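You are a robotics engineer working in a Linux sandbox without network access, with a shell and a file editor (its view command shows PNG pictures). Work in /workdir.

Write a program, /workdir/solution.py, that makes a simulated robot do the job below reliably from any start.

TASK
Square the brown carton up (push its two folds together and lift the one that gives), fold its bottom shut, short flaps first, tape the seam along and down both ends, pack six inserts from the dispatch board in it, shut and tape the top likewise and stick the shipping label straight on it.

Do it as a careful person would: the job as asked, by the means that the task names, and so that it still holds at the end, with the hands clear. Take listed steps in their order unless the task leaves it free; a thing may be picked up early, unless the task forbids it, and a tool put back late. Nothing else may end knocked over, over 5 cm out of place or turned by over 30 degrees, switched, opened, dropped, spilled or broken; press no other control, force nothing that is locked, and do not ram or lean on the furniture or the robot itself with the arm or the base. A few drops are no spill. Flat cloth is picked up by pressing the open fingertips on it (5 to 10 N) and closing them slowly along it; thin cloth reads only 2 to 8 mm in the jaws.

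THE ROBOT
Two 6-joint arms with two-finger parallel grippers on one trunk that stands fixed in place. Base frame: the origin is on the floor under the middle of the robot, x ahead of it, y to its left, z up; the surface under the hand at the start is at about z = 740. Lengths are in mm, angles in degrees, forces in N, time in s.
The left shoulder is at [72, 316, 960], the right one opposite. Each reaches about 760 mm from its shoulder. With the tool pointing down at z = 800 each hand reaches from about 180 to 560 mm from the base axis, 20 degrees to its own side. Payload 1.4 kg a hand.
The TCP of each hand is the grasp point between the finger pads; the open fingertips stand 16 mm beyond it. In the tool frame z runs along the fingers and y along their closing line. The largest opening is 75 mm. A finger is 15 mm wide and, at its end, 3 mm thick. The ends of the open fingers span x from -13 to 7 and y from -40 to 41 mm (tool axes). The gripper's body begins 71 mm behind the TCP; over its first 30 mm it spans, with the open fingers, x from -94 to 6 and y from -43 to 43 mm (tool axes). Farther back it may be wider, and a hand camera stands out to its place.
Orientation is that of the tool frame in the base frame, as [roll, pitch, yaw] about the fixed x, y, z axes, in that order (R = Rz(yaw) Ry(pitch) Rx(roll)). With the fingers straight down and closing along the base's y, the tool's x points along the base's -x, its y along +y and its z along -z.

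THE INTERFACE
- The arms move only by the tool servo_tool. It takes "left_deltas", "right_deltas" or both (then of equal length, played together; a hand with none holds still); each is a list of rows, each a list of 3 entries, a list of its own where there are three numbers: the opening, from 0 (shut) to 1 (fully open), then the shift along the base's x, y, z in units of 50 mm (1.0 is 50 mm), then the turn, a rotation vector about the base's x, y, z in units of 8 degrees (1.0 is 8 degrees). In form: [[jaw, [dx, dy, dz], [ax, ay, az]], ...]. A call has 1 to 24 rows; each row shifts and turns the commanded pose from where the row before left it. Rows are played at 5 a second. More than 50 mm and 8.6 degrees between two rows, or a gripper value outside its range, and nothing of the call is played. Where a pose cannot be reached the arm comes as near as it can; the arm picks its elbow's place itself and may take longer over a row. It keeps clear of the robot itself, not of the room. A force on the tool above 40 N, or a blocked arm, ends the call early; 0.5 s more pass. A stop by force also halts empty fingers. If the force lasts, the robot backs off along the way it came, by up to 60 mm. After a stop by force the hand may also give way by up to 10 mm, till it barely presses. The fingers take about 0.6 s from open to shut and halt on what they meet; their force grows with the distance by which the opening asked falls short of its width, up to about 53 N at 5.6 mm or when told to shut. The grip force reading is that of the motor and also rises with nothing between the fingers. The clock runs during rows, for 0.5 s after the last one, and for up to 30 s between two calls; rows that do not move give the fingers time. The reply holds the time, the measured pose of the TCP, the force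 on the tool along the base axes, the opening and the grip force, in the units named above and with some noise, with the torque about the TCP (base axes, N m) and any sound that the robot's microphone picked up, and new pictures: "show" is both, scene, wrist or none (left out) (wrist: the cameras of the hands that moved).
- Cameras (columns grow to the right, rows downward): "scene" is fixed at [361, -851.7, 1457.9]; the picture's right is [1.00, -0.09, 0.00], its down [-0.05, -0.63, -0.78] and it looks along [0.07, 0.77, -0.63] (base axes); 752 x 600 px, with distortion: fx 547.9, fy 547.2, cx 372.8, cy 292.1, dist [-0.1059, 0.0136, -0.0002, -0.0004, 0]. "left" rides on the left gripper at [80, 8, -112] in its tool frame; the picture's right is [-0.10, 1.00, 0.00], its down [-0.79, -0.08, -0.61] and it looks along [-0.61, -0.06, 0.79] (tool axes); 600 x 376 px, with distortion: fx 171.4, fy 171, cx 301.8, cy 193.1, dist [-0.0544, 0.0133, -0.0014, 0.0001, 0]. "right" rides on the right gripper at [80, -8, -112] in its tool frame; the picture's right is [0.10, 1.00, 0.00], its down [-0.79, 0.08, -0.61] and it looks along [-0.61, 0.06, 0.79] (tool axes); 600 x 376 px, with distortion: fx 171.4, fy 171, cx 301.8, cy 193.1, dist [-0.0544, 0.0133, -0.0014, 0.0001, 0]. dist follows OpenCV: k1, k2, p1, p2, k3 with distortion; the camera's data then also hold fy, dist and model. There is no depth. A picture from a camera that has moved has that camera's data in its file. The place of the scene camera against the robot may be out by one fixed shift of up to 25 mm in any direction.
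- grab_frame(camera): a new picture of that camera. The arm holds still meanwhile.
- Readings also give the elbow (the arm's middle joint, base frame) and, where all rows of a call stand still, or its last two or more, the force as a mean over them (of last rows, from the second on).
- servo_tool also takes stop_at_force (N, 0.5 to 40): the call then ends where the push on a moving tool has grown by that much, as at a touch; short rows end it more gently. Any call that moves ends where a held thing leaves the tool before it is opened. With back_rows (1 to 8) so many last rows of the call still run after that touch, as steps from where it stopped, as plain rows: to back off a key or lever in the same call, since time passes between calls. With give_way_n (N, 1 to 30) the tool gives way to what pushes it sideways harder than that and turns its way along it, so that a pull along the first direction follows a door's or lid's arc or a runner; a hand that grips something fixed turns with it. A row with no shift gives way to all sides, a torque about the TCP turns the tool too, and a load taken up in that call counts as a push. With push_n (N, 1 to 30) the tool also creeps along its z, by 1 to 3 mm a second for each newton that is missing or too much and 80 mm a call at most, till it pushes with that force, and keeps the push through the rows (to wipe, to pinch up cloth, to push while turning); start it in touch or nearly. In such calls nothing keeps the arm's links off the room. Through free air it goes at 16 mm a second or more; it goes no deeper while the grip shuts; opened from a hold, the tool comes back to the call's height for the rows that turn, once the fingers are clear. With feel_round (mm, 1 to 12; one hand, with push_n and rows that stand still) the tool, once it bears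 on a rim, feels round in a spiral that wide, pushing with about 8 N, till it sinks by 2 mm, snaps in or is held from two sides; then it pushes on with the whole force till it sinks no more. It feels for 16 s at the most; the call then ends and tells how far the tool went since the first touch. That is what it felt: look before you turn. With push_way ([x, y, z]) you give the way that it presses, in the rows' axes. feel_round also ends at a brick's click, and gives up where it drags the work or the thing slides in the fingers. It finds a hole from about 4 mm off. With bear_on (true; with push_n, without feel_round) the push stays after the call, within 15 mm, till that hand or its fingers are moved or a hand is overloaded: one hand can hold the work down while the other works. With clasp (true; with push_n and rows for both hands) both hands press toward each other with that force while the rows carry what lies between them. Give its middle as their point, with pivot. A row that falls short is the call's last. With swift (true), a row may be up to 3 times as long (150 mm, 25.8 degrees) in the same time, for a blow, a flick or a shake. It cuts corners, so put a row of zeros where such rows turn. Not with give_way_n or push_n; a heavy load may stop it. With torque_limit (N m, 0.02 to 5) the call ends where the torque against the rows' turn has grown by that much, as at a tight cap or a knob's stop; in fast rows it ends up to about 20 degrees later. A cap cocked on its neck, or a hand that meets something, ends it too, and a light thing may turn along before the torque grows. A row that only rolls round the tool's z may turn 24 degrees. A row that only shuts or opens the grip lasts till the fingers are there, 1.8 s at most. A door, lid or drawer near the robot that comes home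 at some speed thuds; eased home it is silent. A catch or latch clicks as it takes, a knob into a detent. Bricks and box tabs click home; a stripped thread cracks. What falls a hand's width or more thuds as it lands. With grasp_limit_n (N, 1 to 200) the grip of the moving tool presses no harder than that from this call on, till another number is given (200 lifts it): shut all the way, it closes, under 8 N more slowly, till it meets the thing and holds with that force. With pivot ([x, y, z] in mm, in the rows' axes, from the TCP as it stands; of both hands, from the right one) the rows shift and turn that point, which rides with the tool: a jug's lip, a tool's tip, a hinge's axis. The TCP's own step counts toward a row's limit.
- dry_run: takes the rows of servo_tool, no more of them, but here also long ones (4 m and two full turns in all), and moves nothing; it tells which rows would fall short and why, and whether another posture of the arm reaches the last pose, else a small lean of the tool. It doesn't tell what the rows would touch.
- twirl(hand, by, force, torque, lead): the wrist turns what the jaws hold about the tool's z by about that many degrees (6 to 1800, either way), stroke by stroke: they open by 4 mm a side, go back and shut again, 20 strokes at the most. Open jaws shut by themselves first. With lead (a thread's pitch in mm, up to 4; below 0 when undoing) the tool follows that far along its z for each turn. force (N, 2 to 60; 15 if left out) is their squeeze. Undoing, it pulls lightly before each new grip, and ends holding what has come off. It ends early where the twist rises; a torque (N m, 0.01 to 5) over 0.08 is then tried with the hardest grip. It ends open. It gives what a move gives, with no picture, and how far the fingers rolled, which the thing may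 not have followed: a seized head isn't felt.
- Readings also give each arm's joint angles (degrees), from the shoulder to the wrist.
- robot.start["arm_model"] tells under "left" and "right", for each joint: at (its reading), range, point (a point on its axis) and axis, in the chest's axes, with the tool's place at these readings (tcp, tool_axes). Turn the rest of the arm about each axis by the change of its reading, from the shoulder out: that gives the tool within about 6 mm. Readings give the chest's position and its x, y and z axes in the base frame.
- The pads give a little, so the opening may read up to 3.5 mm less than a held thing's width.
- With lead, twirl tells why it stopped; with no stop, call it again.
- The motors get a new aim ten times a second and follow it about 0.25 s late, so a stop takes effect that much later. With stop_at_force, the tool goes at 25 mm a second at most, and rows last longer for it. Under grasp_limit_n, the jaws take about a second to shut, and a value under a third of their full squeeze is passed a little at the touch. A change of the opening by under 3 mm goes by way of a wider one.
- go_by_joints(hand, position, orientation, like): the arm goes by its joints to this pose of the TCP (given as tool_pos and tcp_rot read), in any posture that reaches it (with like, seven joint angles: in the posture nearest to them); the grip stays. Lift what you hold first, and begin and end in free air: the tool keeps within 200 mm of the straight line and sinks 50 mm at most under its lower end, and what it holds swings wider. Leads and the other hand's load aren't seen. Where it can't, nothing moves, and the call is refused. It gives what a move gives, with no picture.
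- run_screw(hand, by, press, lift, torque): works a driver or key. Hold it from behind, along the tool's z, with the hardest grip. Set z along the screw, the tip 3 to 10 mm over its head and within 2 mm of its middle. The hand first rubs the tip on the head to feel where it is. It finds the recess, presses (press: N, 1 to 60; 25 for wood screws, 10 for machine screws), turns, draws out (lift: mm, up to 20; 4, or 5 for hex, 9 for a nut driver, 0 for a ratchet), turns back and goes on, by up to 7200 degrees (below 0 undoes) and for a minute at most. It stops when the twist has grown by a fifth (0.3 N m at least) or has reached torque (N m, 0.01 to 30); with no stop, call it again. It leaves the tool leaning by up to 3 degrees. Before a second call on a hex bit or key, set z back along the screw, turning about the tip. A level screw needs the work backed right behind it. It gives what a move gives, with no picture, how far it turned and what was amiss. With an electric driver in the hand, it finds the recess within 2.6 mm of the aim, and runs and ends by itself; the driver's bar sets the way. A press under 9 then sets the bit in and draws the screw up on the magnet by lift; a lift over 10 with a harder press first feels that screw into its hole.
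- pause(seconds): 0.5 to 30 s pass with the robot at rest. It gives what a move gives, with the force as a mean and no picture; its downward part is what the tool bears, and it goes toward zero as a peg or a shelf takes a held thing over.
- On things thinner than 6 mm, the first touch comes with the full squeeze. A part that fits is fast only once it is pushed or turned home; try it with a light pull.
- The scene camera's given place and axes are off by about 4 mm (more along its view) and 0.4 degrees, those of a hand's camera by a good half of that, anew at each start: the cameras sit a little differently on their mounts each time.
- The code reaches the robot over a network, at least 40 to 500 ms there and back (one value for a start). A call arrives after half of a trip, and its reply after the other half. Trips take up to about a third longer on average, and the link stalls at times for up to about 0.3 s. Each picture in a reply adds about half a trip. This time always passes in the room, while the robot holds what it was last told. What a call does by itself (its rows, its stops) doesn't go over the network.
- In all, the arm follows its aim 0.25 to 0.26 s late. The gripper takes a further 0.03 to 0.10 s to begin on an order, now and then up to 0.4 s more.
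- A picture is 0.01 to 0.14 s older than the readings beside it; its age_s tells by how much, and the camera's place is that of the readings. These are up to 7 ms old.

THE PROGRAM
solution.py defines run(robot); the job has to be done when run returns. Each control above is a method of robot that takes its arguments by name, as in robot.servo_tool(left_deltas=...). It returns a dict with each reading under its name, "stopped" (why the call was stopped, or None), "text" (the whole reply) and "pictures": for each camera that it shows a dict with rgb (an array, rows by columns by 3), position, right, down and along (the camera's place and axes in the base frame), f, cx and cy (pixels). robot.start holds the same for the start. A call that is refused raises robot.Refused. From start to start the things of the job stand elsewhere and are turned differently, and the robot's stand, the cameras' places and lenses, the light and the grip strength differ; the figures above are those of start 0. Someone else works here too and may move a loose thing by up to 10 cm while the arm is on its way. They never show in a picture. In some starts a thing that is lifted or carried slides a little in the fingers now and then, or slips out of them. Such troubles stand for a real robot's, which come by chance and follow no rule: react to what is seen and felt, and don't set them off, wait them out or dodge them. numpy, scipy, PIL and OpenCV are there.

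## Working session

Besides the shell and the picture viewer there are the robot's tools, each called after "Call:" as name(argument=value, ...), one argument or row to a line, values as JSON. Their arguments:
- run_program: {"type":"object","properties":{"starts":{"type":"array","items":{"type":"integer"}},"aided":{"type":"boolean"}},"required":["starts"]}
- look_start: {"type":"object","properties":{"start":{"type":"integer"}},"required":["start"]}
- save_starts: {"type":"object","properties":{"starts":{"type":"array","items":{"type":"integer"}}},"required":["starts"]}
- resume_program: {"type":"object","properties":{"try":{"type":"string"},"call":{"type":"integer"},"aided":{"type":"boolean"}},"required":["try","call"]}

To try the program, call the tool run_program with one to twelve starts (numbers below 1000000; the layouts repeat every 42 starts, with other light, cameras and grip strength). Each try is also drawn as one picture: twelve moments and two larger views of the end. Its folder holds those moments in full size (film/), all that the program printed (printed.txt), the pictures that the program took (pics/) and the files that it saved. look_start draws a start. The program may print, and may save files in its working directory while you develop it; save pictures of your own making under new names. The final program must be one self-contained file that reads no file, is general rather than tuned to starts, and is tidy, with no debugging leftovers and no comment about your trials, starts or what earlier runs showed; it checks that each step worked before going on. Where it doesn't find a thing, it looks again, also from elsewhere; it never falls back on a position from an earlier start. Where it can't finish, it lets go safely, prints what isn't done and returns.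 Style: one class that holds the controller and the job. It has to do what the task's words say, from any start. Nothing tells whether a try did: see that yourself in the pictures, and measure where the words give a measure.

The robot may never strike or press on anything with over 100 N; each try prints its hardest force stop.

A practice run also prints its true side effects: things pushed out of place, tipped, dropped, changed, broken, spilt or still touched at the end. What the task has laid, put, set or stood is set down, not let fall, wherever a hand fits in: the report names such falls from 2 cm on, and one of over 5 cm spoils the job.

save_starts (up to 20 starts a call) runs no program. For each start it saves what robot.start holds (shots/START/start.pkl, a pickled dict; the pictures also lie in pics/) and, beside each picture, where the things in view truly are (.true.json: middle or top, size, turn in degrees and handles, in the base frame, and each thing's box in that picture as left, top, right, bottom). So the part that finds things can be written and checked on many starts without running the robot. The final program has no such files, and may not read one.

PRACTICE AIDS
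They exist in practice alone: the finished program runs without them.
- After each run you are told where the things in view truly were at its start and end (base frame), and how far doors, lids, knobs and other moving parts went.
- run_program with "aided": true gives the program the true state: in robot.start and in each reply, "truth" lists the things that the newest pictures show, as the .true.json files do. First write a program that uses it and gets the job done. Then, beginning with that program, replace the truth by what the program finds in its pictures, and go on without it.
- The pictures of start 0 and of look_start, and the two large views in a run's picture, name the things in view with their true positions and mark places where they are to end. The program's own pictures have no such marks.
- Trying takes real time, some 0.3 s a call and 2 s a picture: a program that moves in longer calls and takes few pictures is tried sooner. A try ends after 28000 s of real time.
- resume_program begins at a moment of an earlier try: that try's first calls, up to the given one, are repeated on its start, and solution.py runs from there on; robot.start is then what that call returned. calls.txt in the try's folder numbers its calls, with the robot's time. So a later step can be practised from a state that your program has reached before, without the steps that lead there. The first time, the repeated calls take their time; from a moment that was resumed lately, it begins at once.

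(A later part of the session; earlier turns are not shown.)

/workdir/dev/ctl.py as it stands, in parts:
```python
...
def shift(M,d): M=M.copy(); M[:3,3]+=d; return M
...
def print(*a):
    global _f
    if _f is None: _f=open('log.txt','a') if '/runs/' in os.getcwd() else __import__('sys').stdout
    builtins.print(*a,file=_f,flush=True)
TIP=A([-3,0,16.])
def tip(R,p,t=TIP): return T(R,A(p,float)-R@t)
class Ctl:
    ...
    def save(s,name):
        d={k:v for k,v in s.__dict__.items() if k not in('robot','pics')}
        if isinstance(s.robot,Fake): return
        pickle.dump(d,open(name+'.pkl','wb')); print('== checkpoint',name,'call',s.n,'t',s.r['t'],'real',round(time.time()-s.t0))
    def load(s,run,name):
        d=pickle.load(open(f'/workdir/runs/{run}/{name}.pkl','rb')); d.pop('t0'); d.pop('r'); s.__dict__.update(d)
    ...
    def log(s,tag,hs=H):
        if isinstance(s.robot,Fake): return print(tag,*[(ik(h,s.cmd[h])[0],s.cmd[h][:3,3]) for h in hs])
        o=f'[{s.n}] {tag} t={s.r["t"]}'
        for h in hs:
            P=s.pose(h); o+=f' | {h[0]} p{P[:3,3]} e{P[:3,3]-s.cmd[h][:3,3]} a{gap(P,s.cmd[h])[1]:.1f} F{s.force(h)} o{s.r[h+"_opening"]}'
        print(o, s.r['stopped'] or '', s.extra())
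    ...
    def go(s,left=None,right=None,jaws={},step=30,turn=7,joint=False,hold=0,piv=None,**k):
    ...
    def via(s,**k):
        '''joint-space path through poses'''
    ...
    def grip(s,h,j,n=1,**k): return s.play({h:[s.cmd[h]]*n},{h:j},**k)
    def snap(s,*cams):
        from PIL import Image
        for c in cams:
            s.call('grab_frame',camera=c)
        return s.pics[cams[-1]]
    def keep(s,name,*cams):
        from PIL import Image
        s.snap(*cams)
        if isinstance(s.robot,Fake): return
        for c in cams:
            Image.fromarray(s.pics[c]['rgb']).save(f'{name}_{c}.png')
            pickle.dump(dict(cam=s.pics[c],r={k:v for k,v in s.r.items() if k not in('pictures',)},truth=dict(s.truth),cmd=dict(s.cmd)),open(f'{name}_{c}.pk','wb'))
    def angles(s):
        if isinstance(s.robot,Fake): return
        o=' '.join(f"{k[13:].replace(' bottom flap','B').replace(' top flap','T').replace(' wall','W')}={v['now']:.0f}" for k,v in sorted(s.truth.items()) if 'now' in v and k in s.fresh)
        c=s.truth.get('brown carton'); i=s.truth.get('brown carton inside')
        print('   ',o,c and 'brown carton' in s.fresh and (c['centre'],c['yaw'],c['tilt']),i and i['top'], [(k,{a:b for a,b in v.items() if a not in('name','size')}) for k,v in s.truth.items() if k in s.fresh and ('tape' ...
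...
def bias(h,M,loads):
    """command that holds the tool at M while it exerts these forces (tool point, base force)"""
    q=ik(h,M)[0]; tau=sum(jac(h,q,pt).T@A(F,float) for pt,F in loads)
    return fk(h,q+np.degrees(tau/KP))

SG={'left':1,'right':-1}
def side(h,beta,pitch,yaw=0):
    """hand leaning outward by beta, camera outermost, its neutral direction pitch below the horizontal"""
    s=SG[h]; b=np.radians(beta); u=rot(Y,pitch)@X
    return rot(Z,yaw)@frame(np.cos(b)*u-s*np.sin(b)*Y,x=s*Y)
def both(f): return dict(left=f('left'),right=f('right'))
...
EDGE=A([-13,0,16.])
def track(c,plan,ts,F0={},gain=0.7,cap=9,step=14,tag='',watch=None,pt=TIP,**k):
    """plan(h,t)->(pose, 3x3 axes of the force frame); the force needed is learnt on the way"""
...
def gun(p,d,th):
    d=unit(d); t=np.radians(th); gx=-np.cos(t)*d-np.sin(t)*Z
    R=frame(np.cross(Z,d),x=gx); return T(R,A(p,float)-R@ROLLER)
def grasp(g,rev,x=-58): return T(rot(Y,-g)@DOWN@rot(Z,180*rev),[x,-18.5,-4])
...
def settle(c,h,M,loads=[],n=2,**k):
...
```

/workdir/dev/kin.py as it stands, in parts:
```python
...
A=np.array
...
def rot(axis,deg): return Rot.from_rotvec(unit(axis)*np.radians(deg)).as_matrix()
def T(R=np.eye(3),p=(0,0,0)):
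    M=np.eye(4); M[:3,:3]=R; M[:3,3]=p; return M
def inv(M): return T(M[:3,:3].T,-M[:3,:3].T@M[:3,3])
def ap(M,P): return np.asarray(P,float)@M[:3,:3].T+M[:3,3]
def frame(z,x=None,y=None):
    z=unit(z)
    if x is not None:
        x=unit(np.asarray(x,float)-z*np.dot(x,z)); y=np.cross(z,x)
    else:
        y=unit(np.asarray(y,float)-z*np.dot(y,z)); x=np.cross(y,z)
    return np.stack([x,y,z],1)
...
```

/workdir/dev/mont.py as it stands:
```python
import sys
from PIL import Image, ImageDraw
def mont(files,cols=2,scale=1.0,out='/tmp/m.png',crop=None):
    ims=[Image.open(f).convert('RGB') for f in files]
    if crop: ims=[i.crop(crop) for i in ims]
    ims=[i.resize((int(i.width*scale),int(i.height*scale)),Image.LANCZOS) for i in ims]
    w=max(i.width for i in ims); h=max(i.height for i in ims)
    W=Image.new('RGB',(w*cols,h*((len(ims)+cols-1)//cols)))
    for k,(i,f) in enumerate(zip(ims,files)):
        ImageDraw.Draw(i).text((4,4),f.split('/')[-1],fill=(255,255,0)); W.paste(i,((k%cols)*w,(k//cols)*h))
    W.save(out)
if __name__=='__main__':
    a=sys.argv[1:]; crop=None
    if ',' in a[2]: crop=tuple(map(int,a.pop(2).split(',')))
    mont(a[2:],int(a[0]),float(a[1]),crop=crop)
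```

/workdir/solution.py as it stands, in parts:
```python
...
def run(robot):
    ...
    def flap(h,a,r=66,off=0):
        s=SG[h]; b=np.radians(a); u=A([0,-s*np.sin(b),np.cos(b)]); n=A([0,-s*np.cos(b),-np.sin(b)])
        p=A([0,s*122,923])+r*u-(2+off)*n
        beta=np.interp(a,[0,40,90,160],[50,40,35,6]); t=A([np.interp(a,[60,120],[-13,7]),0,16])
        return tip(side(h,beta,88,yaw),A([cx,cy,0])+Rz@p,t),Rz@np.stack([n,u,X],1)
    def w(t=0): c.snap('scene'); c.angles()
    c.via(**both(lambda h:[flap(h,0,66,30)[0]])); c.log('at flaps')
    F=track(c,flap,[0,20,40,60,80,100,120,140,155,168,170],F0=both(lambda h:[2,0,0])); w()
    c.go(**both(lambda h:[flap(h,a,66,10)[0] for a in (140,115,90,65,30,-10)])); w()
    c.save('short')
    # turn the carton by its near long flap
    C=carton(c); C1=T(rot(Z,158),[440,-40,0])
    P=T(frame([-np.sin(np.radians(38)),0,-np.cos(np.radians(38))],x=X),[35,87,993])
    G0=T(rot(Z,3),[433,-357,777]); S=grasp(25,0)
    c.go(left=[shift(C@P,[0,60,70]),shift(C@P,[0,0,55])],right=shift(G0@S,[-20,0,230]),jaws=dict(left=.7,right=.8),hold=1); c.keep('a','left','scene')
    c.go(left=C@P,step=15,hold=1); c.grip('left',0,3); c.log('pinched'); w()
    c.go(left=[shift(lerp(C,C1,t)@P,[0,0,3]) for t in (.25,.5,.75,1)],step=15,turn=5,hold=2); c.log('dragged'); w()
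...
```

Call:
resume_program(
  try="014_start0",
  call=105,
  aided=true,
)

```text
start 0: the program ran to its end; ended at 254 s after 50 calls; force stops 0; side effects: none; picture: runs/017_start0/film.png
truly, at the start (base frame, mm): brown carton middle [429.0, 29.0, 742.0], turned -92.0 degrees; insert middle [388.0, 241.0, 765.0], turned 134.0 degrees; brown carton inside top [384.0, 30.0, 828.0], turned -92.0 degrees; insert middle [330.0, 299.0, 765.0], turned 136.0 degrees; insert middle [474.0, 443.0, 765.0], turned 133.0 degrees; insert middle [460.0, 313.0, 765.0], turned 135.0 degrees; insert middle [402.0, 371.0, 765.0], turned 137.0 degrees; insert middle [532.0, 386.0, 765.0], turned 136.0 degrees; shipping label middle [485.0, -489.0, 823.0], turned -86.0 degrees; brown carton front bottom flap middle [335.0, 32.0, 742.0], turned to 0.0 degrees (shut 90.0, open 0.0); brown carton left bottom flap middle [340.0, 67.0, 749.0], turned to 0.0 degrees (shut 90.0, open 0.0); brown carton back bottom flap middle [330.0, -138.0, 752.0], turned to 0.0 degrees (shut 90.0, open 0.0); brown carton right bottom flap middle [333.0, -173.0, 745.0], turned to -0.0 degrees (shut 90.0, open 0.0); brown carton left wall middle [430.0, 64.0, 749.0], turned to 2.0 degrees (shut 90.0, open 0.0); brown carton back wall middle [424.0, -141.0, 752.0], turned to 178.0 degrees (shut 90.0, open 0.0); brown carton right wall middle [423.0, -176.0, 745.0], turned to 2.0 degrees (shut 90.0, open 0.0)
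truly, at the end (base frame, mm): brown carton middle [364.0, -88.0, 876.0], turned -114.0 degrees; brown carton inside top [443.0, -123.0, 921.0], turned -114.0 degrees; insert middle [330.0, 299.0, 765.0], turned 136.0 degrees; insert middle [474.0, 443.0, 765.0], turned 133.0 degrees; insert middle [460.0, 313.0, 765.0], turned 135.0 degrees; insert middle [402.0, 371.0, 765.0], turned 137.0 degrees; insert middle [532.0, 386.0, 765.0], turned 136.0 degrees; shipping label middle [485.0, -489.0, 823.0], turned -86.0 degrees; brown carton front bottom flap middle [365.0, -88.0, 970.0], turned to 1.3 degrees (shut 90.0, open 0.0); brown carton right wall middle [393.0, -237.0, 876.0], turned to 87.9 degrees (shut 90.0, open 0.0); blue tape gun middle [361.0, -400.0, 777.0], turned -81.0 degrees; brown carton right top flap middle [394.0, -236.0, 787.0], turned to 1.4 degrees (shut 90.0, open 0.0); brown carton right bottom flap middle [412.0, -198.0, 921.0], turned to 93.0 degrees (shut 90.0, open 0.0); taping board middle [435.0, -423.0, 744.0], turned -86.0 degrees; brown carton left bottom flap middle [472.0, -53.0, 926.0], turned to 85.7 degrees (shut 90.0, open 0.0); brown carton back bottom flap middle [521.0, -163.0, 970.0], turned to -1.1 degrees (shut 90.0, open 0.0)
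truly, parts that move: brown carton front bottom flap turns from 90 (shut) to 0 (open) degrees: 0 at the start, -1.5 to 2 on the way, 1.3 at the end; brown carton left bottom flap turns from 90 (shut) to 0 (open) degrees: 0 at the start, 0 to 153.1 on the way, 85.7 at the end; brown carton back bottom flap turns from 90 (shut) to 0 (open) degrees: 0 at the start, -1.6 to 0 on the way, -1.1 at the end; brown carton right bottom flap turns from 90 (shut) to 0 (open) degrees: -0 at the start, -0 to 160.6 on the way, 93 at the end; brown carton left wall turns from 90 (shut) to 0 (open) degrees: 2 at the start, 2 to 92.1 on the way, 90.8 at the end; brown carton back wall turns from 90 (shut) to 0 (open) degrees: 178 at the start, 87.9 to 178 on the way, 89.1 at the end; brown carton right wall turns from 90 (shut) to 0 (open) degrees: 2 at the start, 2 to 92.1 on the way, 87.9 at the end; brown carton left top flap turns from 90 (shut) to 0 (open) degrees: 0 at the start, 0 to 0 on the way, 0 at the end
```

```bash
cd /workdir; dev/lg 260 | tail -24; cd runs/017_start0; python3 ../../dev/mont.py 3 0.7 a_scene.png b_scene.png c_scene.png e_scene.png d_right.png e_right.png
```

```text
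 80 | l err[3.4 8.9 0.1] F[6.7 0.9 1.6] read[-5.5 -0.9 -0.9] | r err[ 6.5  6.1 -3. ] F[7.6 0.9 0.6] read[-6.1 -1.6  0.1]
 100 | l err[-10.3  11.5   0.5] F[5.7 1.9 1.4] read[-2.1 -1.8 -2.7] | r err[-3.8 10.2 -0.7] F[7.6 2.2 0.5] read[-4.2 -0.7 -0.1]
 120 | l err[-7.3 -0.1 -6. ] F[4.5 1.3 0.6] read[-0.4 -2.3 -3.5] | r err[-16.    1.7   7.9] F[5.5 1.6 0.6] read[-1.1 -1.7 -2.9]
 140 | l err[-4.3  1.7 -3.7] F[4.  1.4 0.1] read[ 0.6 -2.4 -2.5] | r err[-12.7   1.2   5.4] F[4.2 1.3 0.7] read[ 0.5 -0.4 -3.7]
 155 | l err[-1.5  1.7 -1. ] F[3.9 1.7 0. ] read[ 0.8 -1.  -3.6] | r err[-6.2  1.6  0. ] F[3.5 1.4 0.6] read[ 0.6 -1.  -2.9]
 168 | l err[ 6.5  5.3 -1.9] F[4.5 2.8 0.1] read[-2.7 -1.3 -0.8] | r err[ 3.5  3.7 -3.4] F[3.9 2.2 0.5] read[-3.  -1.5  0.2]
 170 | l err[ 3.1  3.5 -0.4] F[4.9 3.6 0.3] read[-3.7 -1.6  0.2] | r err[ 2.5  2.9 -2.1] F[4.2 2.8 0.5] read[-3.2 -1.6  0.2]
    backB=-2 backT=1 backW=92 frontB=-2 frontT=-0 leftB=153 leftT=0 leftW=88 rightB=161 rightT=-0 rightW=88 ([293.0, -22.0, 876.0], -88.0, 90) [379.0, -20.0, 921.0] [('blue tape gun', {'centre': [433.0, -357.0, 777.0], 'yaw': 3.0, 'tilt': 0, 'foot_top_z': [748
[119] STOP t=199.5 | l p[378.4  71.5 881.1] e[   0.9  -72.4 -105.1] a40.8 F[ 0.5 -1.5  2.1] o0.0 | r p[ 381.  -117.8  879. ] e[   0.6   70.1 -107.2] a41.9 F[-0.2  1.6  1.2] o0.0 stopped in row 3 (left hand): the arm was blocked (hand on something outside); the
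    backB=-2 backT=1 backW=92 frontB=-2 frontT=-0 leftB=147 leftT=0 leftW=88 rightB=157 rightT=-0 rightW=88 ([293.0, -22.0, 876.0], -88.0, 90) [379.0, -20.0, 921.0] [('blue tape gun', {'centre': [433.0, -357.0, 777.0], 'yaw': 3.0, 'tilt': 0, 'foot_top_z': [748
== checkpoint short call 120 t 199.5 real 25
[126] pinched t=208.6 | l p[289.8  17.  991.1] e[-1.8  7.6 -1.9] a2.0 F[ 2.  -0.6  1.5] o0.0 | r p[ 355.1 -386.1  991.3] e[ -0.9  -7.6 -11.7] a3.1 F[ 0.8  0.3 -1.5] o60.0  ['stops so far: 1']
    backB=-1 backW=92 frontB=-2 frontT=-0 leftB=89 leftT=0 leftW=88 rightB=94 rightT=-0 rightW=88 ([290.0, -144.0, 876.0], -93.0, 90) [377.0, -148.0, 921.0] [('blue tape gun', {'centre': [433.0, -357.0, 777.0], 'yaw': 3.0, 'tilt': 0, 'foot_top_z': [748.0, 806.
[128] dragged t=213.4 | l p[373.2 -98.1 998. ] e[-1.8  9.5  2. ] a1.8 F[-2.9  6.1 -2.1] o0.0 | r p[ 355.2 -386.1  991.8] e[ -0.8  -7.6 -11.2] a3.0 F[ 0.7  0.6 -1.5] o60.0  ['stops so far: 1']
    backB=-1 backW=88 frontB=2 frontT=-0 leftB=86 leftT=0 leftW=92 rightB=93 rightT=2 rightW=92 ([369.0, -115.0, 887.0], -114.0, 94) [450.0, -151.0, 926.0] [('blue tape gun', {'centre': [433.0, -357.0, 777.0], 'yaw': 3.0, 'tilt': 0, 'foot_top_z': [748.0, 806.0
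    backB=-1 backW=89 frontB=1 frontT=0 leftB=86 leftW=91 rightB=93 rightT=1 rightW=91 ([356.0, -110.0, 876.0], -113.0, 90) [436.0, -144.0, 921.0] [('blue tape gun', {'centre': [433.0, -357.0, 777.0], 'yaw': 3.0, 'tilt': 0, 'foot_top_z': [748.0, 806.0], 'handl
== checkpoint turned call 132 t 216.8 real 53
[137] gun t=225.7 | l p[ 357.1  -82.8 1050.6] e[  2.1   4.8 -15.4] a3.1 F[ 0.   1.3 -2.1] o52.5 | r p[ 376.6 -376.8  771.6] e[  1.1 -12.3   1.5] a2.1 F[ 0.4 -1.4  0.2] o21.9  ['stops so far: 1']
    backB=-1 backT=1 backW=89 frontB=1 leftB=86 leftW=91 rightB=93 rightT=1 rightW=91 ([356.0, -110.0, 876.0], -113.0, 90) [436.0, -144.0, 921.0] [('blue tape gun', {'centre': [432.0, -357.0, 777.0], 'yaw': 4.0, 'tilt': 0, 'foot_top_z': [748.0, 806.0], 'handle
[140] across t=232.8 | l p[ 356.8  -83.1 1051.8] e[  1.8   4.5 -14.2] a3.0 F[ 0.   0.5 -1.1] o52.5 | r p[ 347.6 -347.5  823. ] e[-6.6 23.5 27.2] a12.9 F[-3.7 -6.6 29.2] o21.9  ['stops so far: 1']
    backB=-1 frontB=1 leftB=86 rightB=93 rightT=1 rightW=91 ([357.0, -102.0, 876.0], -113.0, 90) [436.0, -136.0, 921.0] [('blue tape gun', {'centre': [364.0, -395.0, 815.0], 'yaw': -85.0, 'tilt': 15, 'foot_top_z': [746.0, 884.0], 'handles': [[338.0, -306.0, 83
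    backB=-1 frontB=1 leftB=86 rightB=93 rightT=1 rightW=88 ([362.0, -90.0, 876.0], -114.0, 90) [442.0, -125.0, 921.0] [('blue tape gun', {'centre': [361.0, -400.0, 777.0], 'yaw': -81.0, 'tilt': 0, 'foot_top_z': [748.0, 806.0], 'handles': [[330.0, -310.0, 777.
[154] reversed t=251.2 | l p[ 356.2  -83.5 1053.8] e[  1.2   4.1 -12.2] a2.7 F[ 1.1  0.1 -1.3] o52.5 | r p[ 345.7 -347.8  778.2] e[ 37.9 -12.2  18.3] a10.0 F[-0.7 -3.5  5.4] o60.0  ['the right forearm leant on something, up to 11 N', 'stops so far: 1']
== checkpoint parked call 155 t 254.1 real 104
```

View /tmp/m.png

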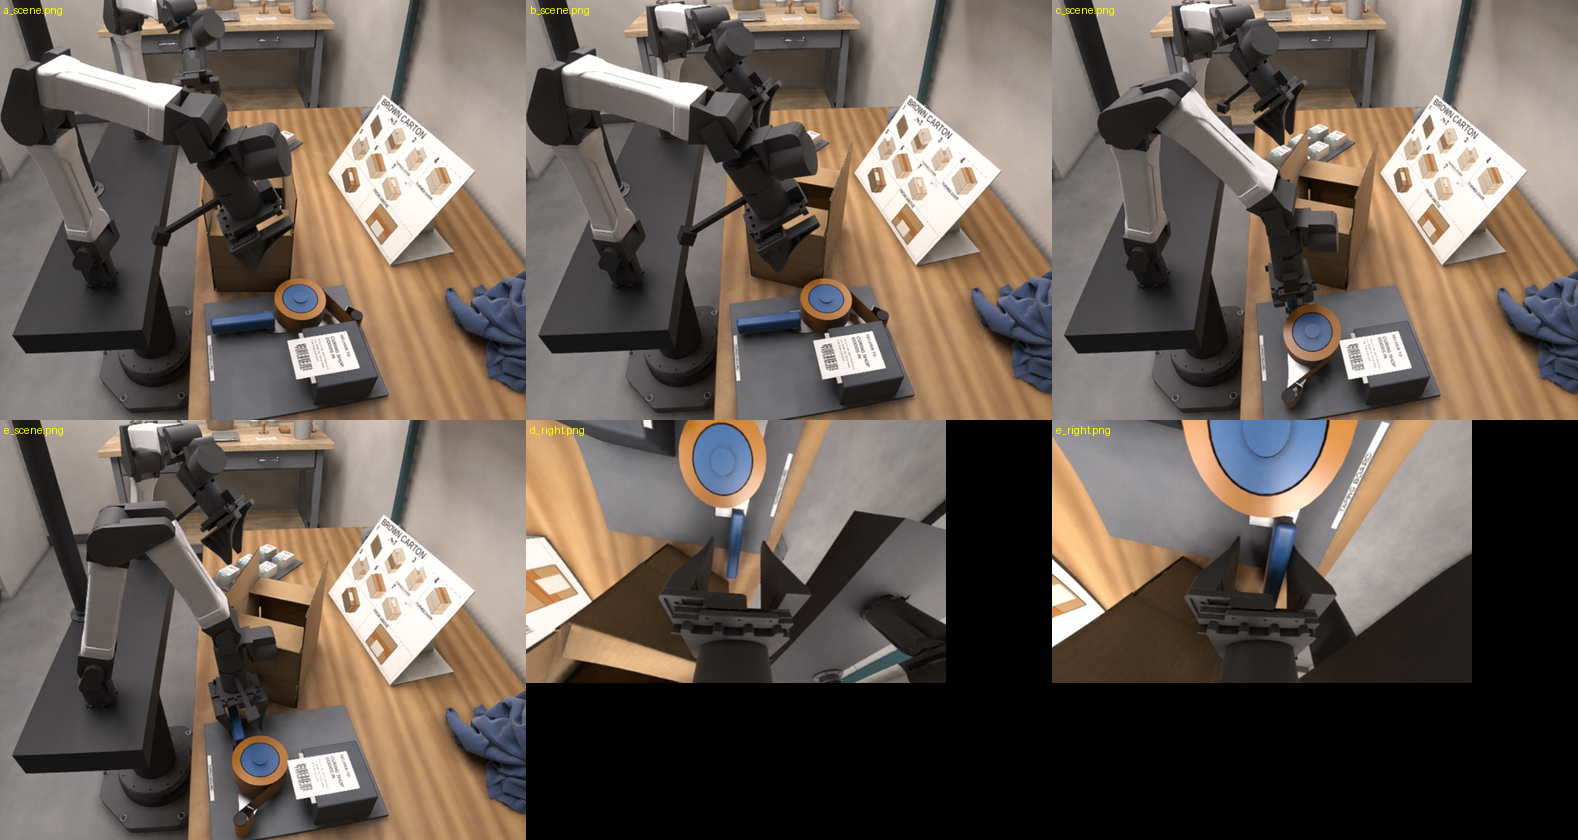

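```bash
cd /workdir; grep STOP runs/017_start0/log.txt; sed -n 113,122p runs/017_start0/calls.txt | cut -c1-400
```

```text
[119] STOP t=199.5 | l p[378.4  71.5 881.1] e[   0.9  -72.4 -105.1] a40.8 F[ 0.5 -1.5  2.1] o0.0 | r p[ 381.  -117.8  879. ] e[   0.6   70.1 -107.2] a41.9 F[-0.2  1.6  1.2] o0.0 stopped in row 3 (left hand): the arm was blocked (hand on something outside); the commanded pose is now the measured one ['stops so far: 1', 'stopped in row 3 (left hand): the arm was blocked (hand on something outside); the commanded pose is now the measured one']
113 193.4 s servo_tool
114 194.6 s servo_tool
115 195.7 s servo_tool
116 196.9 s servo_tool
117 197.9 s servo_tool
118 198.1 s grab_frame
119 199.5 s servo_tool
120 199.7 s grab_frame
121 200.1 s grab_frame
122 204.0 s servo_tool
```

```bash
cd /workdir; python3 - <<'E'
s=open('solution.py').read()
s=s.replace("c.go(**both(lambda h:[flap(h,a,66,10)[0] for a in (140,115,90,65,30,-10)])); w()",
"c.go(**both(lambda h:[tip(side(h,b,88,yaw),A([cx,cy,0])+Rz@[0,SG[h]*y,z],A([7,0,16])) for b,y,z in ((10,90,880),(20,90,960),(25,120,1060))])); w()")
open('solution.py','w').write(s)
E
dev/fake | grep -i -E "unreach|error"
```

```text
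UNREACHABLE right [ 22.1  16.5  62.4  89.6  67.6 -66.6] -45.78509529881194Traceback (most recent call last):
  File "<string>", line 3, in <module>
    S.run(S.Fake())
    ~~~~~^^^^^^^^^^
  File "/workdir/solution.py", line 14, in run
    c.go(**both(lambda h:[tip(side(h,b,88,yaw),A([cx,cy,0])+Rz@[0,SG[h]*y,z],A([7,0,16])) for b,y,z in ((10,90,880),(20,90,960),(25,120,1060))])); w()
    ~~~~^^^^^^^^^^^^^^^^^^^^^^^^^^^^^^^^^^^^^^^^^^^^^^^^^^^^^^^^^^^^^^^^^^^^^^^^^^^^^^^^^^^^^^^^^^^^^^^^^^^^^^^^^^^^^^^^^^^^^^^^^^^^^^^^^^^^^^^^^
  File "/workdir/dev/ctl.py", line 99, in go
    return s.play(paths,jaws,**k)
           ~~~~~~^^^^^^^^^^^^^^^^
  File "/workdir/dev/ctl.py", line 55, in play
    if margin(h,M)<-1: raise RuntimeError(f'unreachable {h} row {j}/{len(p)} {M[:3,3]} {ik(h,M)[0]} {ik(h,M)[2]:.0f}')
                       ^^^^^^^^^^^^^^^^^^^^^^^^^^^^^^^^^^^^^^^^^^^^^^^^^^^^^^^^^^^^^^^^^^^^^^^^^^^^^^^^^^^^^^^^^^^^^^^
RuntimeError: unreachable right row 8/9 [ 379.4 -142.4 1077.4] [ 22.1  16.5  62.4  89.6  67.6 -66.6] -46
```

Call:
resume_program(
  try="014_start0",
  call=105,
  aided=true,
)

```text
start 0: the program crashed; ended at 198 s after 13 calls; force stops 0; side effects: pk carton left bottom is still touched; pk carton right bottom is still touched; picture: runs/018_start0/film.png
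truly, at the start (base frame, mm): brown carton middle [429.0, 29.0, 742.0], turned -92.0 degrees; insert middle [388.0, 241.0, 765.0], turned 134.0 degrees; brown carton inside top [384.0, 30.0, 828.0], turned -92.0 degrees; insert middle [330.0, 299.0, 765.0], turned 136.0 degrees; insert middle [474.0, 443.0, 765.0], turned 133.0 degrees; insert middle [460.0, 313.0, 765.0], turned 135.0 degrees; insert middle [402.0, 371.0, 765.0], turned 137.0 degrees; insert middle [532.0, 386.0, 765.0], turned 136.0 degrees; shipping label middle [485.0, -489.0, 823.0], turned -86.0 degrees; brown carton front bottom flap middle [335.0, 32.0, 742.0], turned to 0.0 degrees (shut 90.0, open 0.0); brown carton left bottom flap middle [340.0, 67.0, 749.0], turned to 0.0 degrees (shut 90.0, open 0.0); brown carton back bottom flap middle [330.0, -138.0, 752.0], turned to 0.0 degrees (shut 90.0, open 0.0); brown carton right bottom flap middle [333.0, -173.0, 745.0], turned to -0.0 degrees (shut 90.0, open 0.0); brown carton left wall middle [430.0, 64.0, 749.0], turned to 2.0 degrees (shut 90.0, open 0.0); brown carton back wall middle [424.0, -141.0, 752.0], turned to 178.0 degrees (shut 90.0, open 0.0); brown carton right wall middle [423.0, -176.0, 745.0], turned to 2.0 degrees (shut 90.0, open 0.0)
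truly, at the end (base frame, mm): brown carton middle [292.0, -23.0, 876.0], turned -88.0 degrees; insert middle [532.0, 386.0, 765.0], turned 136.0 degrees; shipping label middle [485.0, -489.0, 823.0], turned -86.0 degrees; brown carton right bottom flap middle [384.0, -129.0, 883.0], turned to 159.2 degrees (shut 90.0, open 0.0); brown carton left bottom flap middle [374.0, 80.0, 885.0], turned to 153.1 degrees (shut 90.0, open 0.0); brown carton right wall middle [384.0, -144.0, 876.0], turned to 87.8 degrees (shut 90.0, open 0.0); brown carton left wall middle [374.0, 99.0, 876.0], turned to 87.8 degrees (shut 90.0, open 0.0); brown carton right top flap middle [384.0, -144.0, 787.0], turned to -0.0 degrees (shut 90.0, open 0.0); brown carton left top flap middle [374.0, 99.0, 787.0], turned to 0.0 degrees (shut 90.0, open 0.0); brown carton back wall middle [466.0, -22.0, 876.0], turned to 92.2 degrees (shut 90.0, open 0.0); brown carton front bottom flap middle [291.0, -23.0, 970.0], turned to -1.5 degrees (shut 90.0, open 0.0); brown carton back bottom flap middle [467.0, -22.0, 970.0], turned to -1.5 degrees (shut 90.0, open 0.0); brown carton front top flap middle [292.0, -23.0, 783.0], turned to -0.0 degrees (shut 90.0, open 0.0); brown carton back top flap middle [465.0, -22.0, 783.0], turned to 0.6 degrees (shut 90.0, open 0.0); blue tape gun middle [433.0, -357.0, 777.0], turned 3.0 degrees; dispatch board middle [434.0, 345.0, 744.0], turned 135.0 degrees
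truly, parts that move: brown carton front bottom flap turns from 90 (shut) to 0 (open) degrees: 0 at the start, -1.5 to 0.1 on the way, -1.5 at the end; brown carton left bottom flap turns from 90 (shut) to 0 (open) degrees: 0 at the start, 0 to 153.1 on the way, 153.1 at the end; brown carton back bottom flap turns from 90 (shut) to 0 (open) degrees: 0 at the start, -1.6 to 0 on the way, -1.5 at the end; brown carton right bottom flap turns from 90 (shut) to 0 (open) degrees: -0 at the start, -0 to 159.2 on the way, 159.2 at the end; brown carton left wall turns from 90 (shut) to 0 (open) degrees: 2 at the start, 2 to 87.8 on the way, 87.8 at the end; brown carton back wall turns from 90 (shut) to 0 (open) degrees: 178 at the start, 92.2 to 178 on the way, 92.2 at the end; brown carton right wall turns from 90 (shut) to 0 (open) degrees: 2 at the start, 2 to 87.8 on the way, 87.8 at the end; brown carton left top flap turns from 90 (shut) to 0 (open) degrees: 0 at the start, 0 to 0 on the way, 0 at the end
Traceback (most recent call last):
  File "solution.py", line 14, in run
    c.go(**both(lambda h:[tip(side(h,b,88,yaw),A([cx,cy,0])+Rz@[0,SG[h]*y,z],A([7,0,16])) for b,y,z in ((10,90,880),(20,90,960),(25,120,1060))])); w()
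    ~~~~^^^^^^^^^^^^^^^^^^^^^^^^^^^^^^^^^^^^^^^^^^^^^^^^^^^^^^^^^^^^^^^^^^^^^^^^^^^^^^^^^^^^^^^^^^^^^^^^^^^^^^^^^^^^^^^^^^^^^^^^^^^^^^^^^^^^^^^^^
  File "/workdir/dev/ctl.py", line 99, in go
    return s.play(paths,jaws,**k)
           ~~~~~~^^^^^^^^^^^^^^^^
  File "/workdir/dev/ctl.py", line 55, in play
    if margin(h,M)<-1: raise RuntimeError(f'unreachable {h} row {j}/{len(p)} {M[:3,3]} {ik(h,M)[0]} {ik(h,M)[2]:.0f}')
                       ^^^^^^^^^^^^^^^^^^^^^^^^^^^^^^^^^^^^^^^^^^^^^^^^^^^^^^^^^^^^^^^^^^^^^^^^^^^^^^^^^^^^^^^^^^^^^^^
RuntimeError: unreachable right row 8/9 [ 379.4 -142.4 1077.4] [ 22.1  16.5  62.4  89.6  67.6 -66.6] -46
```

```bash
cd /workdir; dev/lg 330 | tail -16; cd runs/018_start0; python3 ../../dev/mont.py 3 0.6 a_left.png b_scene.png c_scene.png e_scene.png d_right.png e_right.png
```

```text
                       ^^^^^^^^^^^^^^^^^^^^^^^^^^^^^^^^^^^^^^^^^^^^^^^^^^^^^^^^^^^^^^^^^^^^^^^^^^^^^^^^^^^^^^^^^^^^^^^
RuntimeError: unreachable right row 8/9 [ 379.4 -142.4 1077.4] [ 22.1  16.5  62.4  89.6  67.6 -66.6] -46
[106] at flaps t=185.0 | l p[378.9 152.7 992.3] e[1.4 0.1 3. ] a1.1 F[1.6 1.3 2.2] o0.0 | r p[ 382.1 -196.3  991. ] e[1.6 0.3 1.7] a1.3 F[ 2.1 -1.5  0.5] o0.0  
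 0 | l err[-5.1 -4.9  0.8] F[ 1.4 -0.5  0.1] read[-1.6  1.4  2.5] | r err[-2.5 -0.2  0.2] F[ 1.5  0.1 -0. ] read[-2.2  2.   4.2]
 20 | l err[4.  0.5 2.5] F[ 2.4 -0.8  0.5] read[-5.1  0.7 -3.5] | r err[ 2.6 -0.4 -0.1] F[ 2.2 -0.1  0. ] read[-4.3  0.4  1.2]
 40 | l err[5.3 2.4 2.8] F[ 3.7 -0.7  0.9] read[-5.2 -1.8 -3.7] | r err[ 6.3 -0.6 -0.6] F[ 3.7 -0.3  0.2] read[-4.8 -2.1 -1.8]
 60 | l err[6.3 2.7 2.4] F[ 5.4 -0.4  1.3] read[-4.  -1.1 -2. ] | r err[10.6  0.1 -1.6] F[ 6.2 -0.1  0.5] read[-5.7  0.1 -0.2]
 80 | l err[2.8 8.7 0.3] F[6.5 0.9 1.5] read[-5.4 -0.9 -1. ] | r err[ 5.4  5.9 -2.7] F[7.6 0.9 0.5] read[-7.2 -1.8  0.3]
 100 | l err[-10.9  10.5   1.2] F[5.4 1.7 1.3] read[-1.7 -1.8 -3. ] | r err[-4.2 10.3 -0.6] F[7.5 2.2 0.4] read[-4.4 -1.  -0.4]
 120 | l err[-6.4 -0.2 -5.7] F[4.3 1.2 0.5] read[-0.3 -2.4 -3.8] | r err[-16.    1.5   9.4] F[5.6 1.5 0.6] read[-0.9 -1.6 -3.2]
 140 | l err[-4.2  1.5 -3.2] F[3.8 1.2 0.1] read[ 1. -2. -3.] | r err[-12.7   1.2   6. ] F[4.2 1.2 0.8] read[ 0.3 -0.8 -3.7]
 155 | l err[ 0.5  1.6 -1.4] F[3.9 1.5 0.1] read[ 0.8 -0.9 -3.6] | r err[-6.7  1.5 -0.8] F[3.5 1.2 0.6] read[ 0.6 -1.  -3. ]
 168 | l err[ 8.2  5.8 -2.8] F[4.7 2.8 0.1] read[-3.3 -1.4 -0.1] | r err[ 2.6  3.4 -3.5] F[3.7 2.  0.4] read[-2.7 -2.  -1.2]
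 170 | l err[3.2 3.5 0. ] F[5.  3.6 0.3] read[-3.  -1.3 -0.8] | r err[ 3.6  3.3 -3.3] F[4.1 2.7 0.3] read[-3.5 -1.9  0.1]
    backB=-2 backT=1 backW=92 frontB=-2 frontT=-0 leftB=153 leftT=0 leftW=88 rightB=159 rightT=-0 rightW=88 ([292.0, -23.0, 876.0], -88.0, 90) [379.0, -20.0, 921.0] [('blue tape gun', {'centre': [433.0, -357.0, 777.0], 'yaw': 3.0, 'tilt': 0, 'foot_top_z': [748.0, 806.0], 'handles': [[340.0, -379.0, 777.0]]})]
UNREACHABLE right [ 22.1  16.5  62.4  89.6  67.6 -66.6] -45.78509529881194Traceback (most recent call last):
  File "/workdir/runs/018_start0/../../dev/mont.py", line 15, in <module>
    mont(a[2:],int(a[0]),float(a[1]),crop=crop)
    ~~~~^^^^^^^^^^^^^^^^^^^^^^^^^^^^^^^^^^^^^^^
  File "/workdir/runs/018_start0/../../dev/mont.py", line 4, in mont
    ims=[Image.open(f).convert('RGB') for f in files]
         ~~~~~~~~~~^^^
    fp = builtins.open(filename, "rb")
FileNotFoundError: [Errno 2] No such file or directory: 'a_left.png'
```

View /tmp/m.png

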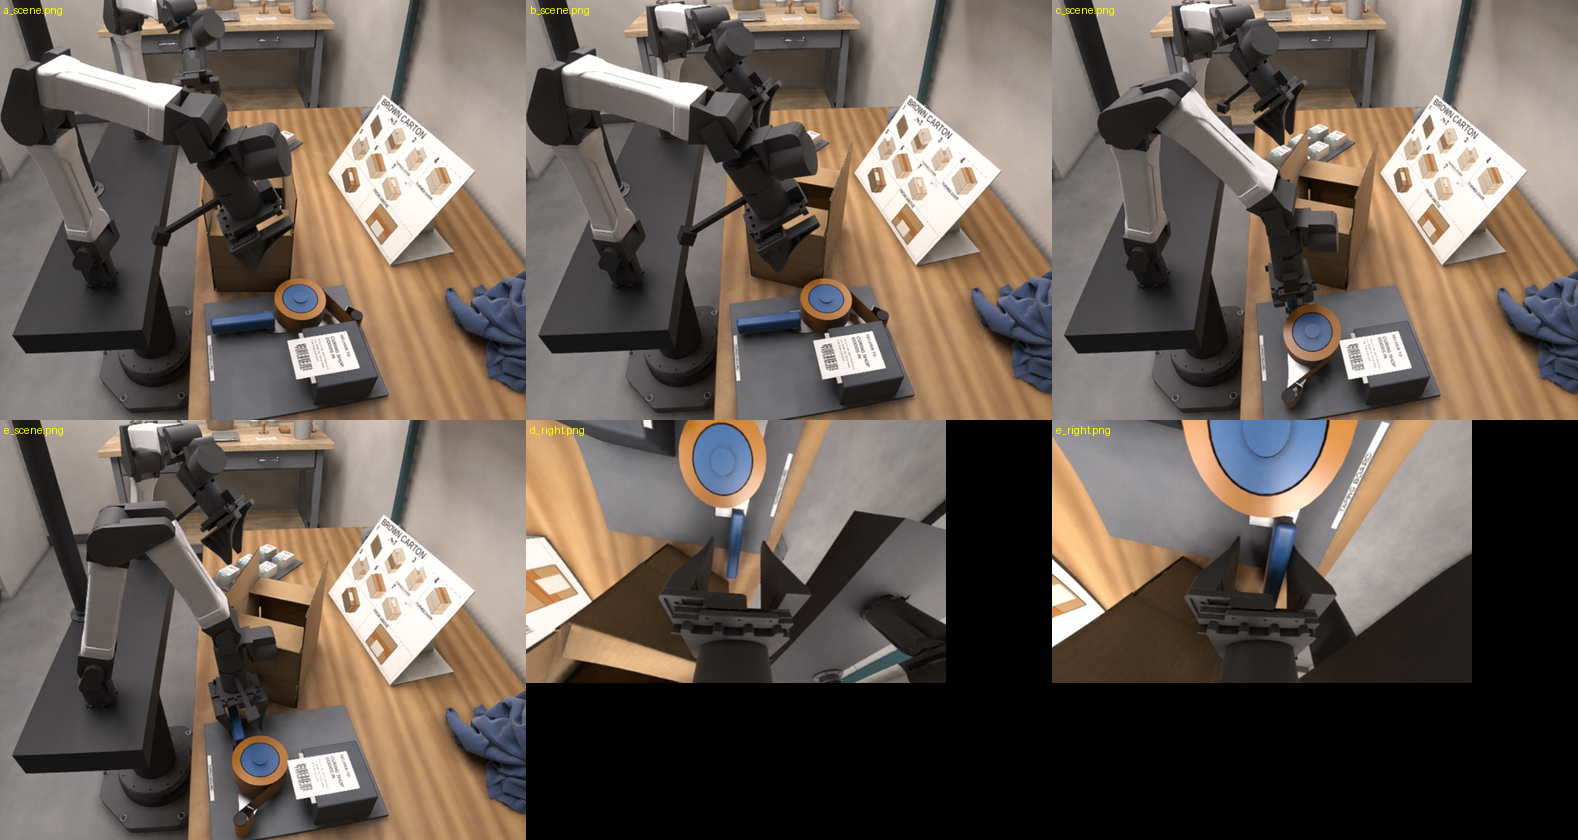

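```bash
cd /workdir; python3 - <<'E'
s=open('solution.py').read()
s=s.replace("side(h,b,88,yaw),A([cx,cy,0])+Rz@[0,SG[h]*y,z],A([7,0,16])) for b,y,z in ((10,90,880),(20,90,960),(25,120,1060))","side(h,b,88,yaw),A([cx,cy,0])+Rz@[0,SG[h]*y,z],A([7,0,16])) for b,y,z in ((10,95,880),(20,95,950),(30,150,1020))")
open('solution.py','w').write(s)
E
dev/fake 2>&1| grep -i -E "unreach|error"; sed -i 's/cat printed.txt | tail -20/tail -3 printed.txt | cut -c1-200/' dev/lg; sed -i "s/,i and i\['top'\], \[(k,.*/,i and i['top'], [(k,v.get('centre'),v.get('yaw'),v.get('tilt')) if 'gun' in k else v for k,v in s.truth.items() if k in s.fresh and ('tape' in k)])/" dev/ctl.py; grep -n "i and i" dev/ctl.py
```

```text
126:        print('   ',o,c and 'brown carton' in s.fresh and (c['centre'],c['yaw'],c['tilt']),i and i['top'], [(k,v.get('centre'),v.get('yaw'),v.get('tilt')) if 'gun' in k else v for k,v in s.truth.items() if k in s.fresh and ('tape' in k)])
```

Call:
resume_program(
  try="014_start0",
  call=105,
  aided=true,
)

```text
start 0: the program ran to its end; ended at 251 s after 47 calls; force stops 0; side effects: none; picture: runs/019_start0/film.png
truly, at the start (base frame, mm): brown carton middle [429.0, 29.0, 742.0], turned -92.0 degrees; insert middle [388.0, 241.0, 765.0], turned 134.0 degrees; brown carton inside top [384.0, 30.0, 828.0], turned -92.0 degrees; insert middle [330.0, 299.0, 765.0], turned 136.0 degrees; insert middle [474.0, 443.0, 765.0], turned 133.0 degrees; insert middle [460.0, 313.0, 765.0], turned 135.0 degrees; insert middle [402.0, 371.0, 765.0], turned 137.0 degrees; insert middle [532.0, 386.0, 765.0], turned 136.0 degrees; shipping label middle [485.0, -489.0, 823.0], turned -86.0 degrees; brown carton front bottom flap middle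 [335.0, 32.0, 742.0], turned to 0.0 degrees (shut 90.0, open 0.0); brown carton left bottom flap middle [340.0, 67.0, 749.0], turned to 0.0 degrees (shut 90.0, open 0.0); brown carton back bottom flap middle [330.0, -138.0, 752.0], turned to 0.0 degrees (shut 90.0, open 0.0); brown carton right bottom flap middle [333.0, -173.0, 745.0], turned to -0.0 degrees (shut 90.0, open 0.0); brown carton left wall middle [430.0, 64.0, 749.0], turned to 2.0 degrees (shut 90.0, open 0.0); brown carton back wall middle [424.0, -141.0, 752.0], turned to 178.0 degrees (shut 90.0, open 0.0); brown carton right wall middle [423.0, -176.0, 745.0], turned to 2.0 degrees (shut 90.0, open 0.0)
truly, at the end (base frame, mm): brown carton middle [386.0, -130.0, 876.0], turned -23.0 degrees; brown carton inside top [420.0, -50.0, 921.0], turned -23.0 degrees; shipping label middle [485.0, -489.0, 823.0], turned -86.0 degrees; brown carton front bottom flap middle [387.0, -129.0, 970.0], turned to 1.5 degrees (shut 90.0, open 0.0); blue tape gun middle [357.0, -418.0, 777.0], turned -86.0 degrees; brown carton left bottom flap middle [350.0, -22.0, 927.0], turned to 85.1 degrees (shut 90.0, open 0.0); taping board middle [435.0, -423.0, 744.0], turned -86.0 degrees; brown carton back bottom flap middle [461.0, 28.0, 970.0], turned to -1.4 degrees (shut 90.0, open 0.0); brown carton right bottom flap middle [496.0, -81.0, 923.0], turned to 90.9 degrees (shut 90.0, open 0.0); label feeder middle [511.0, -487.0, 785.0], turned -86.0 degrees; brown carton front top flap middle [386.0, -130.0, 783.0], turned to 0.2 degrees (shut 90.0, open 0.0); brown carton back wall middle [460.0, 27.0, 876.0], turned to 92.2 degrees (shut 90.0, open 0.0); brown carton right wall middle [535.0, -99.0, 876.0],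 turned to 87.8 degrees (shut 90.0, open 0.0); brown carton back top flap middle [460.0, 27.0, 783.0], turned to 0.7 degrees (shut 90.0, open 0.0); brown carton right top flap middle [535.0, -99.0, 787.0], turned to -0.0 degrees (shut 90.0, open 0.0)
truly, parts that move: brown carton front bottom flap turns from 90 (shut) to 0 (open) degrees: 0 at the start, -2.5 to 1.7 on the way, 1.5 at the end; brown carton left bottom flap turns from 90 (shut) to 0 (open) degrees: 0 at the start, 0 to 153.4 on the way, 85.1 at the end; brown carton back bottom flap turns from 90 (shut) to 0 (open) degrees: 0 at the start, -1.6 to 0 on the way, -1.4 at the end; brown carton right bottom flap turns from 90 (shut) to 0 (open) degrees: -0 at the start, -0 to 159.1 on the way, 90.9 at the end; brown carton left wall turns from 90 (shut) to 0 (open) degrees: 2 at the start, 2 to 87.8 on the way, 87.8 at the end; brown carton back wall turns from 90 (shut) to 0 (open) degrees: 178 at the start, 92.2 to 178 on the way, 92.2 at the end; brown carton right wall turns from 90 (shut) to 0 (open) degrees: 2 at the start, 2 to 87.8 on the way, 87.8 at the end; brown carton left top flap turns from 90 (shut) to 0 (open) degrees: 0 at the start, 0 to 0 on the way, 0 at the end
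```

```bash
cd /workdir; dev/lg 330 | tail -15
```

```text
    backB=-2 backT=1 backW=92 frontB=-2 frontT=-0 leftB=95 leftT=0 leftW=88 rightB=96 rightT=-0 rightW=88 ([293.0, -22.0, 876.0], -88.0, 90) [380.0, -19.0, 921.0] []
== checkpoint short call 120 t 200.8 real 37
[126] pinched t=209.5 | l p[294.6   7.  997.3] e[ 2.3 -2.8  4.3] a1.8 F[ 2.3 -0.5  2.6] o2.7 | r p[ 356.3 -375.4 1003.4] e[0.3 3.1 0.4] a1.6 F[ 2.3 -0.5  1.9] o60.0  
    backB=-1 backW=92 frontB=-2 frontT=-0 leftB=85 leftT=0 leftW=88 rightB=92 rightT=-0 rightW=88 ([292.0, -22.0, 876.0], -88.0, 90) [378.0, -19.0, 922.0] [('blue tape gun', [433.0, -357.0, 777.0], 3.0, 0)]
[128] dragged t=214.2 | l p[ 378.1 -105.9  999.4] e[3.1 1.7 3.4] a2.4 F[-2.   6.  -2.7] o2.7 | r p[ 356.1 -375.5 1003.2] e[0.1 3.  0.2] a1.6 F[ 2.4 -0.2  1.4] o60.0  
    backB=-1 backT=1 backW=92 frontB=2 frontT=0 leftB=85 leftT=0 rightB=91 rightT=-0 rightW=88 ([385.0, -130.0, 879.0], -23.0, 90) [418.0, -49.0, 923.0] [('blue tape gun', [433.0, -357.0, 777.0], 3.0, 0)]
    backB=-1 backT=1 backW=92 frontB=2 frontT=0 leftB=85 leftT=0 rightB=91 rightT=-0 rightW=88 ([386.0, -130.0, 876.0], -23.0, 90) [420.0, -50.0, 921.0] [('blue tape gun', [433.0, -357.0, 777.0], 3.0, 0)]
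== checkpoint turned call 132 t 217.7 real 81
[136] gun t=225.3 | l p[ 360.1  -93.6 1052.6] e[  5.1  -6.  -13.4] a1.1 F[ 0.1  0.9 -2.3] o52.8 | r p[ 377.  -380.4  773.2] e[ 5.2 -1.7  8.1] a1.2 F[-0.2 -0.   2.2] o21.9  
    backB=-1 backT=1 backW=92 frontB=2 frontT=0 leftB=85 leftT=0 rightB=91 rightT=-0 rightW=88 ([386.0, -130.0, 876.0], -23.0, 90) [420.0, -50.0, 921.0] [('blue tape gun', [432.0, -359.0, 777.0], 5.0, 0)]
[139] across t=232.3 | l p[ 360.   -94.  1053.7] e[  5.   -6.4 -12.3] a1.2 F[ 0.   1.2 -1.6] o52.8 | r p[ 345.4 -361.8  794.9] e[-8.8  9.2 -0.9] a3.9 F[ 0.8 -0.8 -2.3] o21.9  
    backB=-1 backT=1 backW=92 frontB=2 frontT=0 leftB=85 rightB=91 rightT=-0 rightW=88 ([386.0, -130.0, 876.0], -23.0, 90) [420.0, -50.0, 921.0] [('blue tape gun', [361.0, -411.0, 791.0], -86.0, 5)]
    backB=-1 backT=1 backW=92 frontB=2 frontT=0 leftB=85 leftT=0 rightB=91 rightW=88 ([386.0, -130.0, 876.0], -23.0, 90) [420.0, -50.0, 921.0] [('blue tape gun', [357.0, -418.0, 777.0], -86.0, 0)]
[151] reversed t=248.3 | l p[ 359.7  -94.3 1056.4] e[ 4.7 -6.7 -9.6] a1.3 F[ 0.8  0.5 -1.2] o52.8 | r p[ 334.1 -361.6  773.4] e[ 2.8 -3.9  9.3] a1.5 F[ 0.7 -1.6  1.5] o59.7  
== checkpoint parked call 152 t 251.1 real 142
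```

```bash
cd /workdir; cat >> dev/ctl.py <<'E'
def carton(c):
    c.snap('scene'); t=c.truth['brown carton inside']
    if isinstance(c.robot,Fake): return T(rot(Z,157),[423,-51,0])
    a=t['yaw']%180; a+=180*(a<60)
    return T(rot(Z,a),[*t['top'][:2],0])
def guntruth(c):
    t=c.truth['blue tape gun']; return t['centre'],t['handles'][0],t['yaw'],t['tilt']
E
cat > solution.py <<'E'
import sys; sys.path.insert(0,'/workdir/dev')
from ctl import *
def run(robot):
    c=Ctl(robot); c.load('019_start0','parked')
    C=T(rot(Z,157),[423,-51,0]); yaw=-23; Rz=rot(Z,yaw); cen=C[:3,3]
    def flap(h,a,r=62,off=0):
        s=SG[h]; b=np.radians(a); u=A([0,-s*np.sin(b),np.cos(b)]); n=A([0,-s*np.cos(b),-np.sin(b)])
        p=A([0,s*87,927])+r*u-(2+off)*n
        return tip(side(h,np.interp(a,[0,90],[55,48]),70,yaw),cen+Rz@p,EDGE),Rz@np.stack([n,u,X],1)
    def w(t=0): c.snap('scene'); c.angles()
    c.via(**both(lambda h:[shift(flap(h,0,62,50)[0],[0,0,60]),flap(h,0,62,30)[0]]),jaws=dict(left=0,right=0)); c.log('at flaps'); w()
    F=track(c,flap,[0,20,40,60,80,95,100],F0=both(lambda h:[2,0,0]),watch=w); c.keep('a','scene')
    c.go(**both(lambda h:[flap(h,a,62,10)[0] for a in (70,45,10)])); w()
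    def hold(s,z,y=0): return C@tip(frame([-np.sin(np.radians(20)),0,-np.cos(np.radians(20))],x=X),[s,y,z],A([7,0,16]))
    G1=c.G1; V=grasp(10,1)@T(rot(Z,5))
    c.via(left=[hold(45,1030,-60),hold(45,1010)],right=[shift(c.cmd['right'],[0,-60,20]),shift(G1@V,[0,0,150])],jaws=dict(left=1,right=.8)); settle(c,'left',hold(45,1005)); c.keep('b','scene','left'); c.angles()
    c.save('prefolded')
    c.go(left=hold(45,970),step=10); c.go(left=bias('left',hold(45,929),[(TIP,-Z*12)]),step=10,jaws=dict(left=np.linspace(1,.6,7)),hold=2); c.log('held'); c.keep('c','scene','left'); c.angles()
    settle(c,'right',shift(G1@V,[0,0,50])); settle(c,'right',G1@V,step=15); c.grip('right',0,3); c.log('gun'); c.snap('right'); c.angles()
    W=[(ap(inv(V),[20,0,0]),Z*4)]; d=C[:3,0]
    c.go(right=[bias('right',shift(G1@V,[0,0,z]),W) for z in (0,220)])
    def at(s,z,al,y=0): return gun(ap(C,[s,y,z]),d,al)@V
    c.via(right=[bias('right',at(-170,960,80,170),W),bias('right',at(-170,960,80),W)]); settle(c,'right',at(-165,890,85),W); c.log('start'); c.keep('d','scene','left','right'); c.angles(); print(guntruth(c), ap(at(-165,890,85)@inv(V),[[0,0,0],[-93,-18.5,0]]))
    c.save('start')
E
dev/fake 2>&1| grep -i -E "unreach|error"
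```

```text
UNREACHABLE left [  11.2   42.    41.1   94.3   32.7 -110.9] -14.585222701579141
    if margin(h,M)<-1: raise RuntimeError(f'unreachable {h} row {j}/{len(p)} {M[:3,3]} {ik(h,M)[0]} {ik(h,M)[2]:.0f}')
RuntimeError: unreachable left row 13/20 [ 460.6   71.8 1029.8] [ 19.3  40.3  42.2  89.6  46.5 -86.2] -16
```

```bash
cd /workdir; sed -i "s/\[55,48\]),70,yaw)/[55,48]),45 if s>0 else 70,yaw)/" solution.py; dev/fake 2>&1| grep -i -E "unreach|error|start"
```

```text
start (array([46.8, 39.8, 67.2, 64.1, 97.3, 22.5]), array([363.2, -15.9, 904.2])) (array([  4.9,  27. ,  74.8,   1.7,  29.4, -18.1]), array([ 591.1, -115.8, 1124.2]))
```

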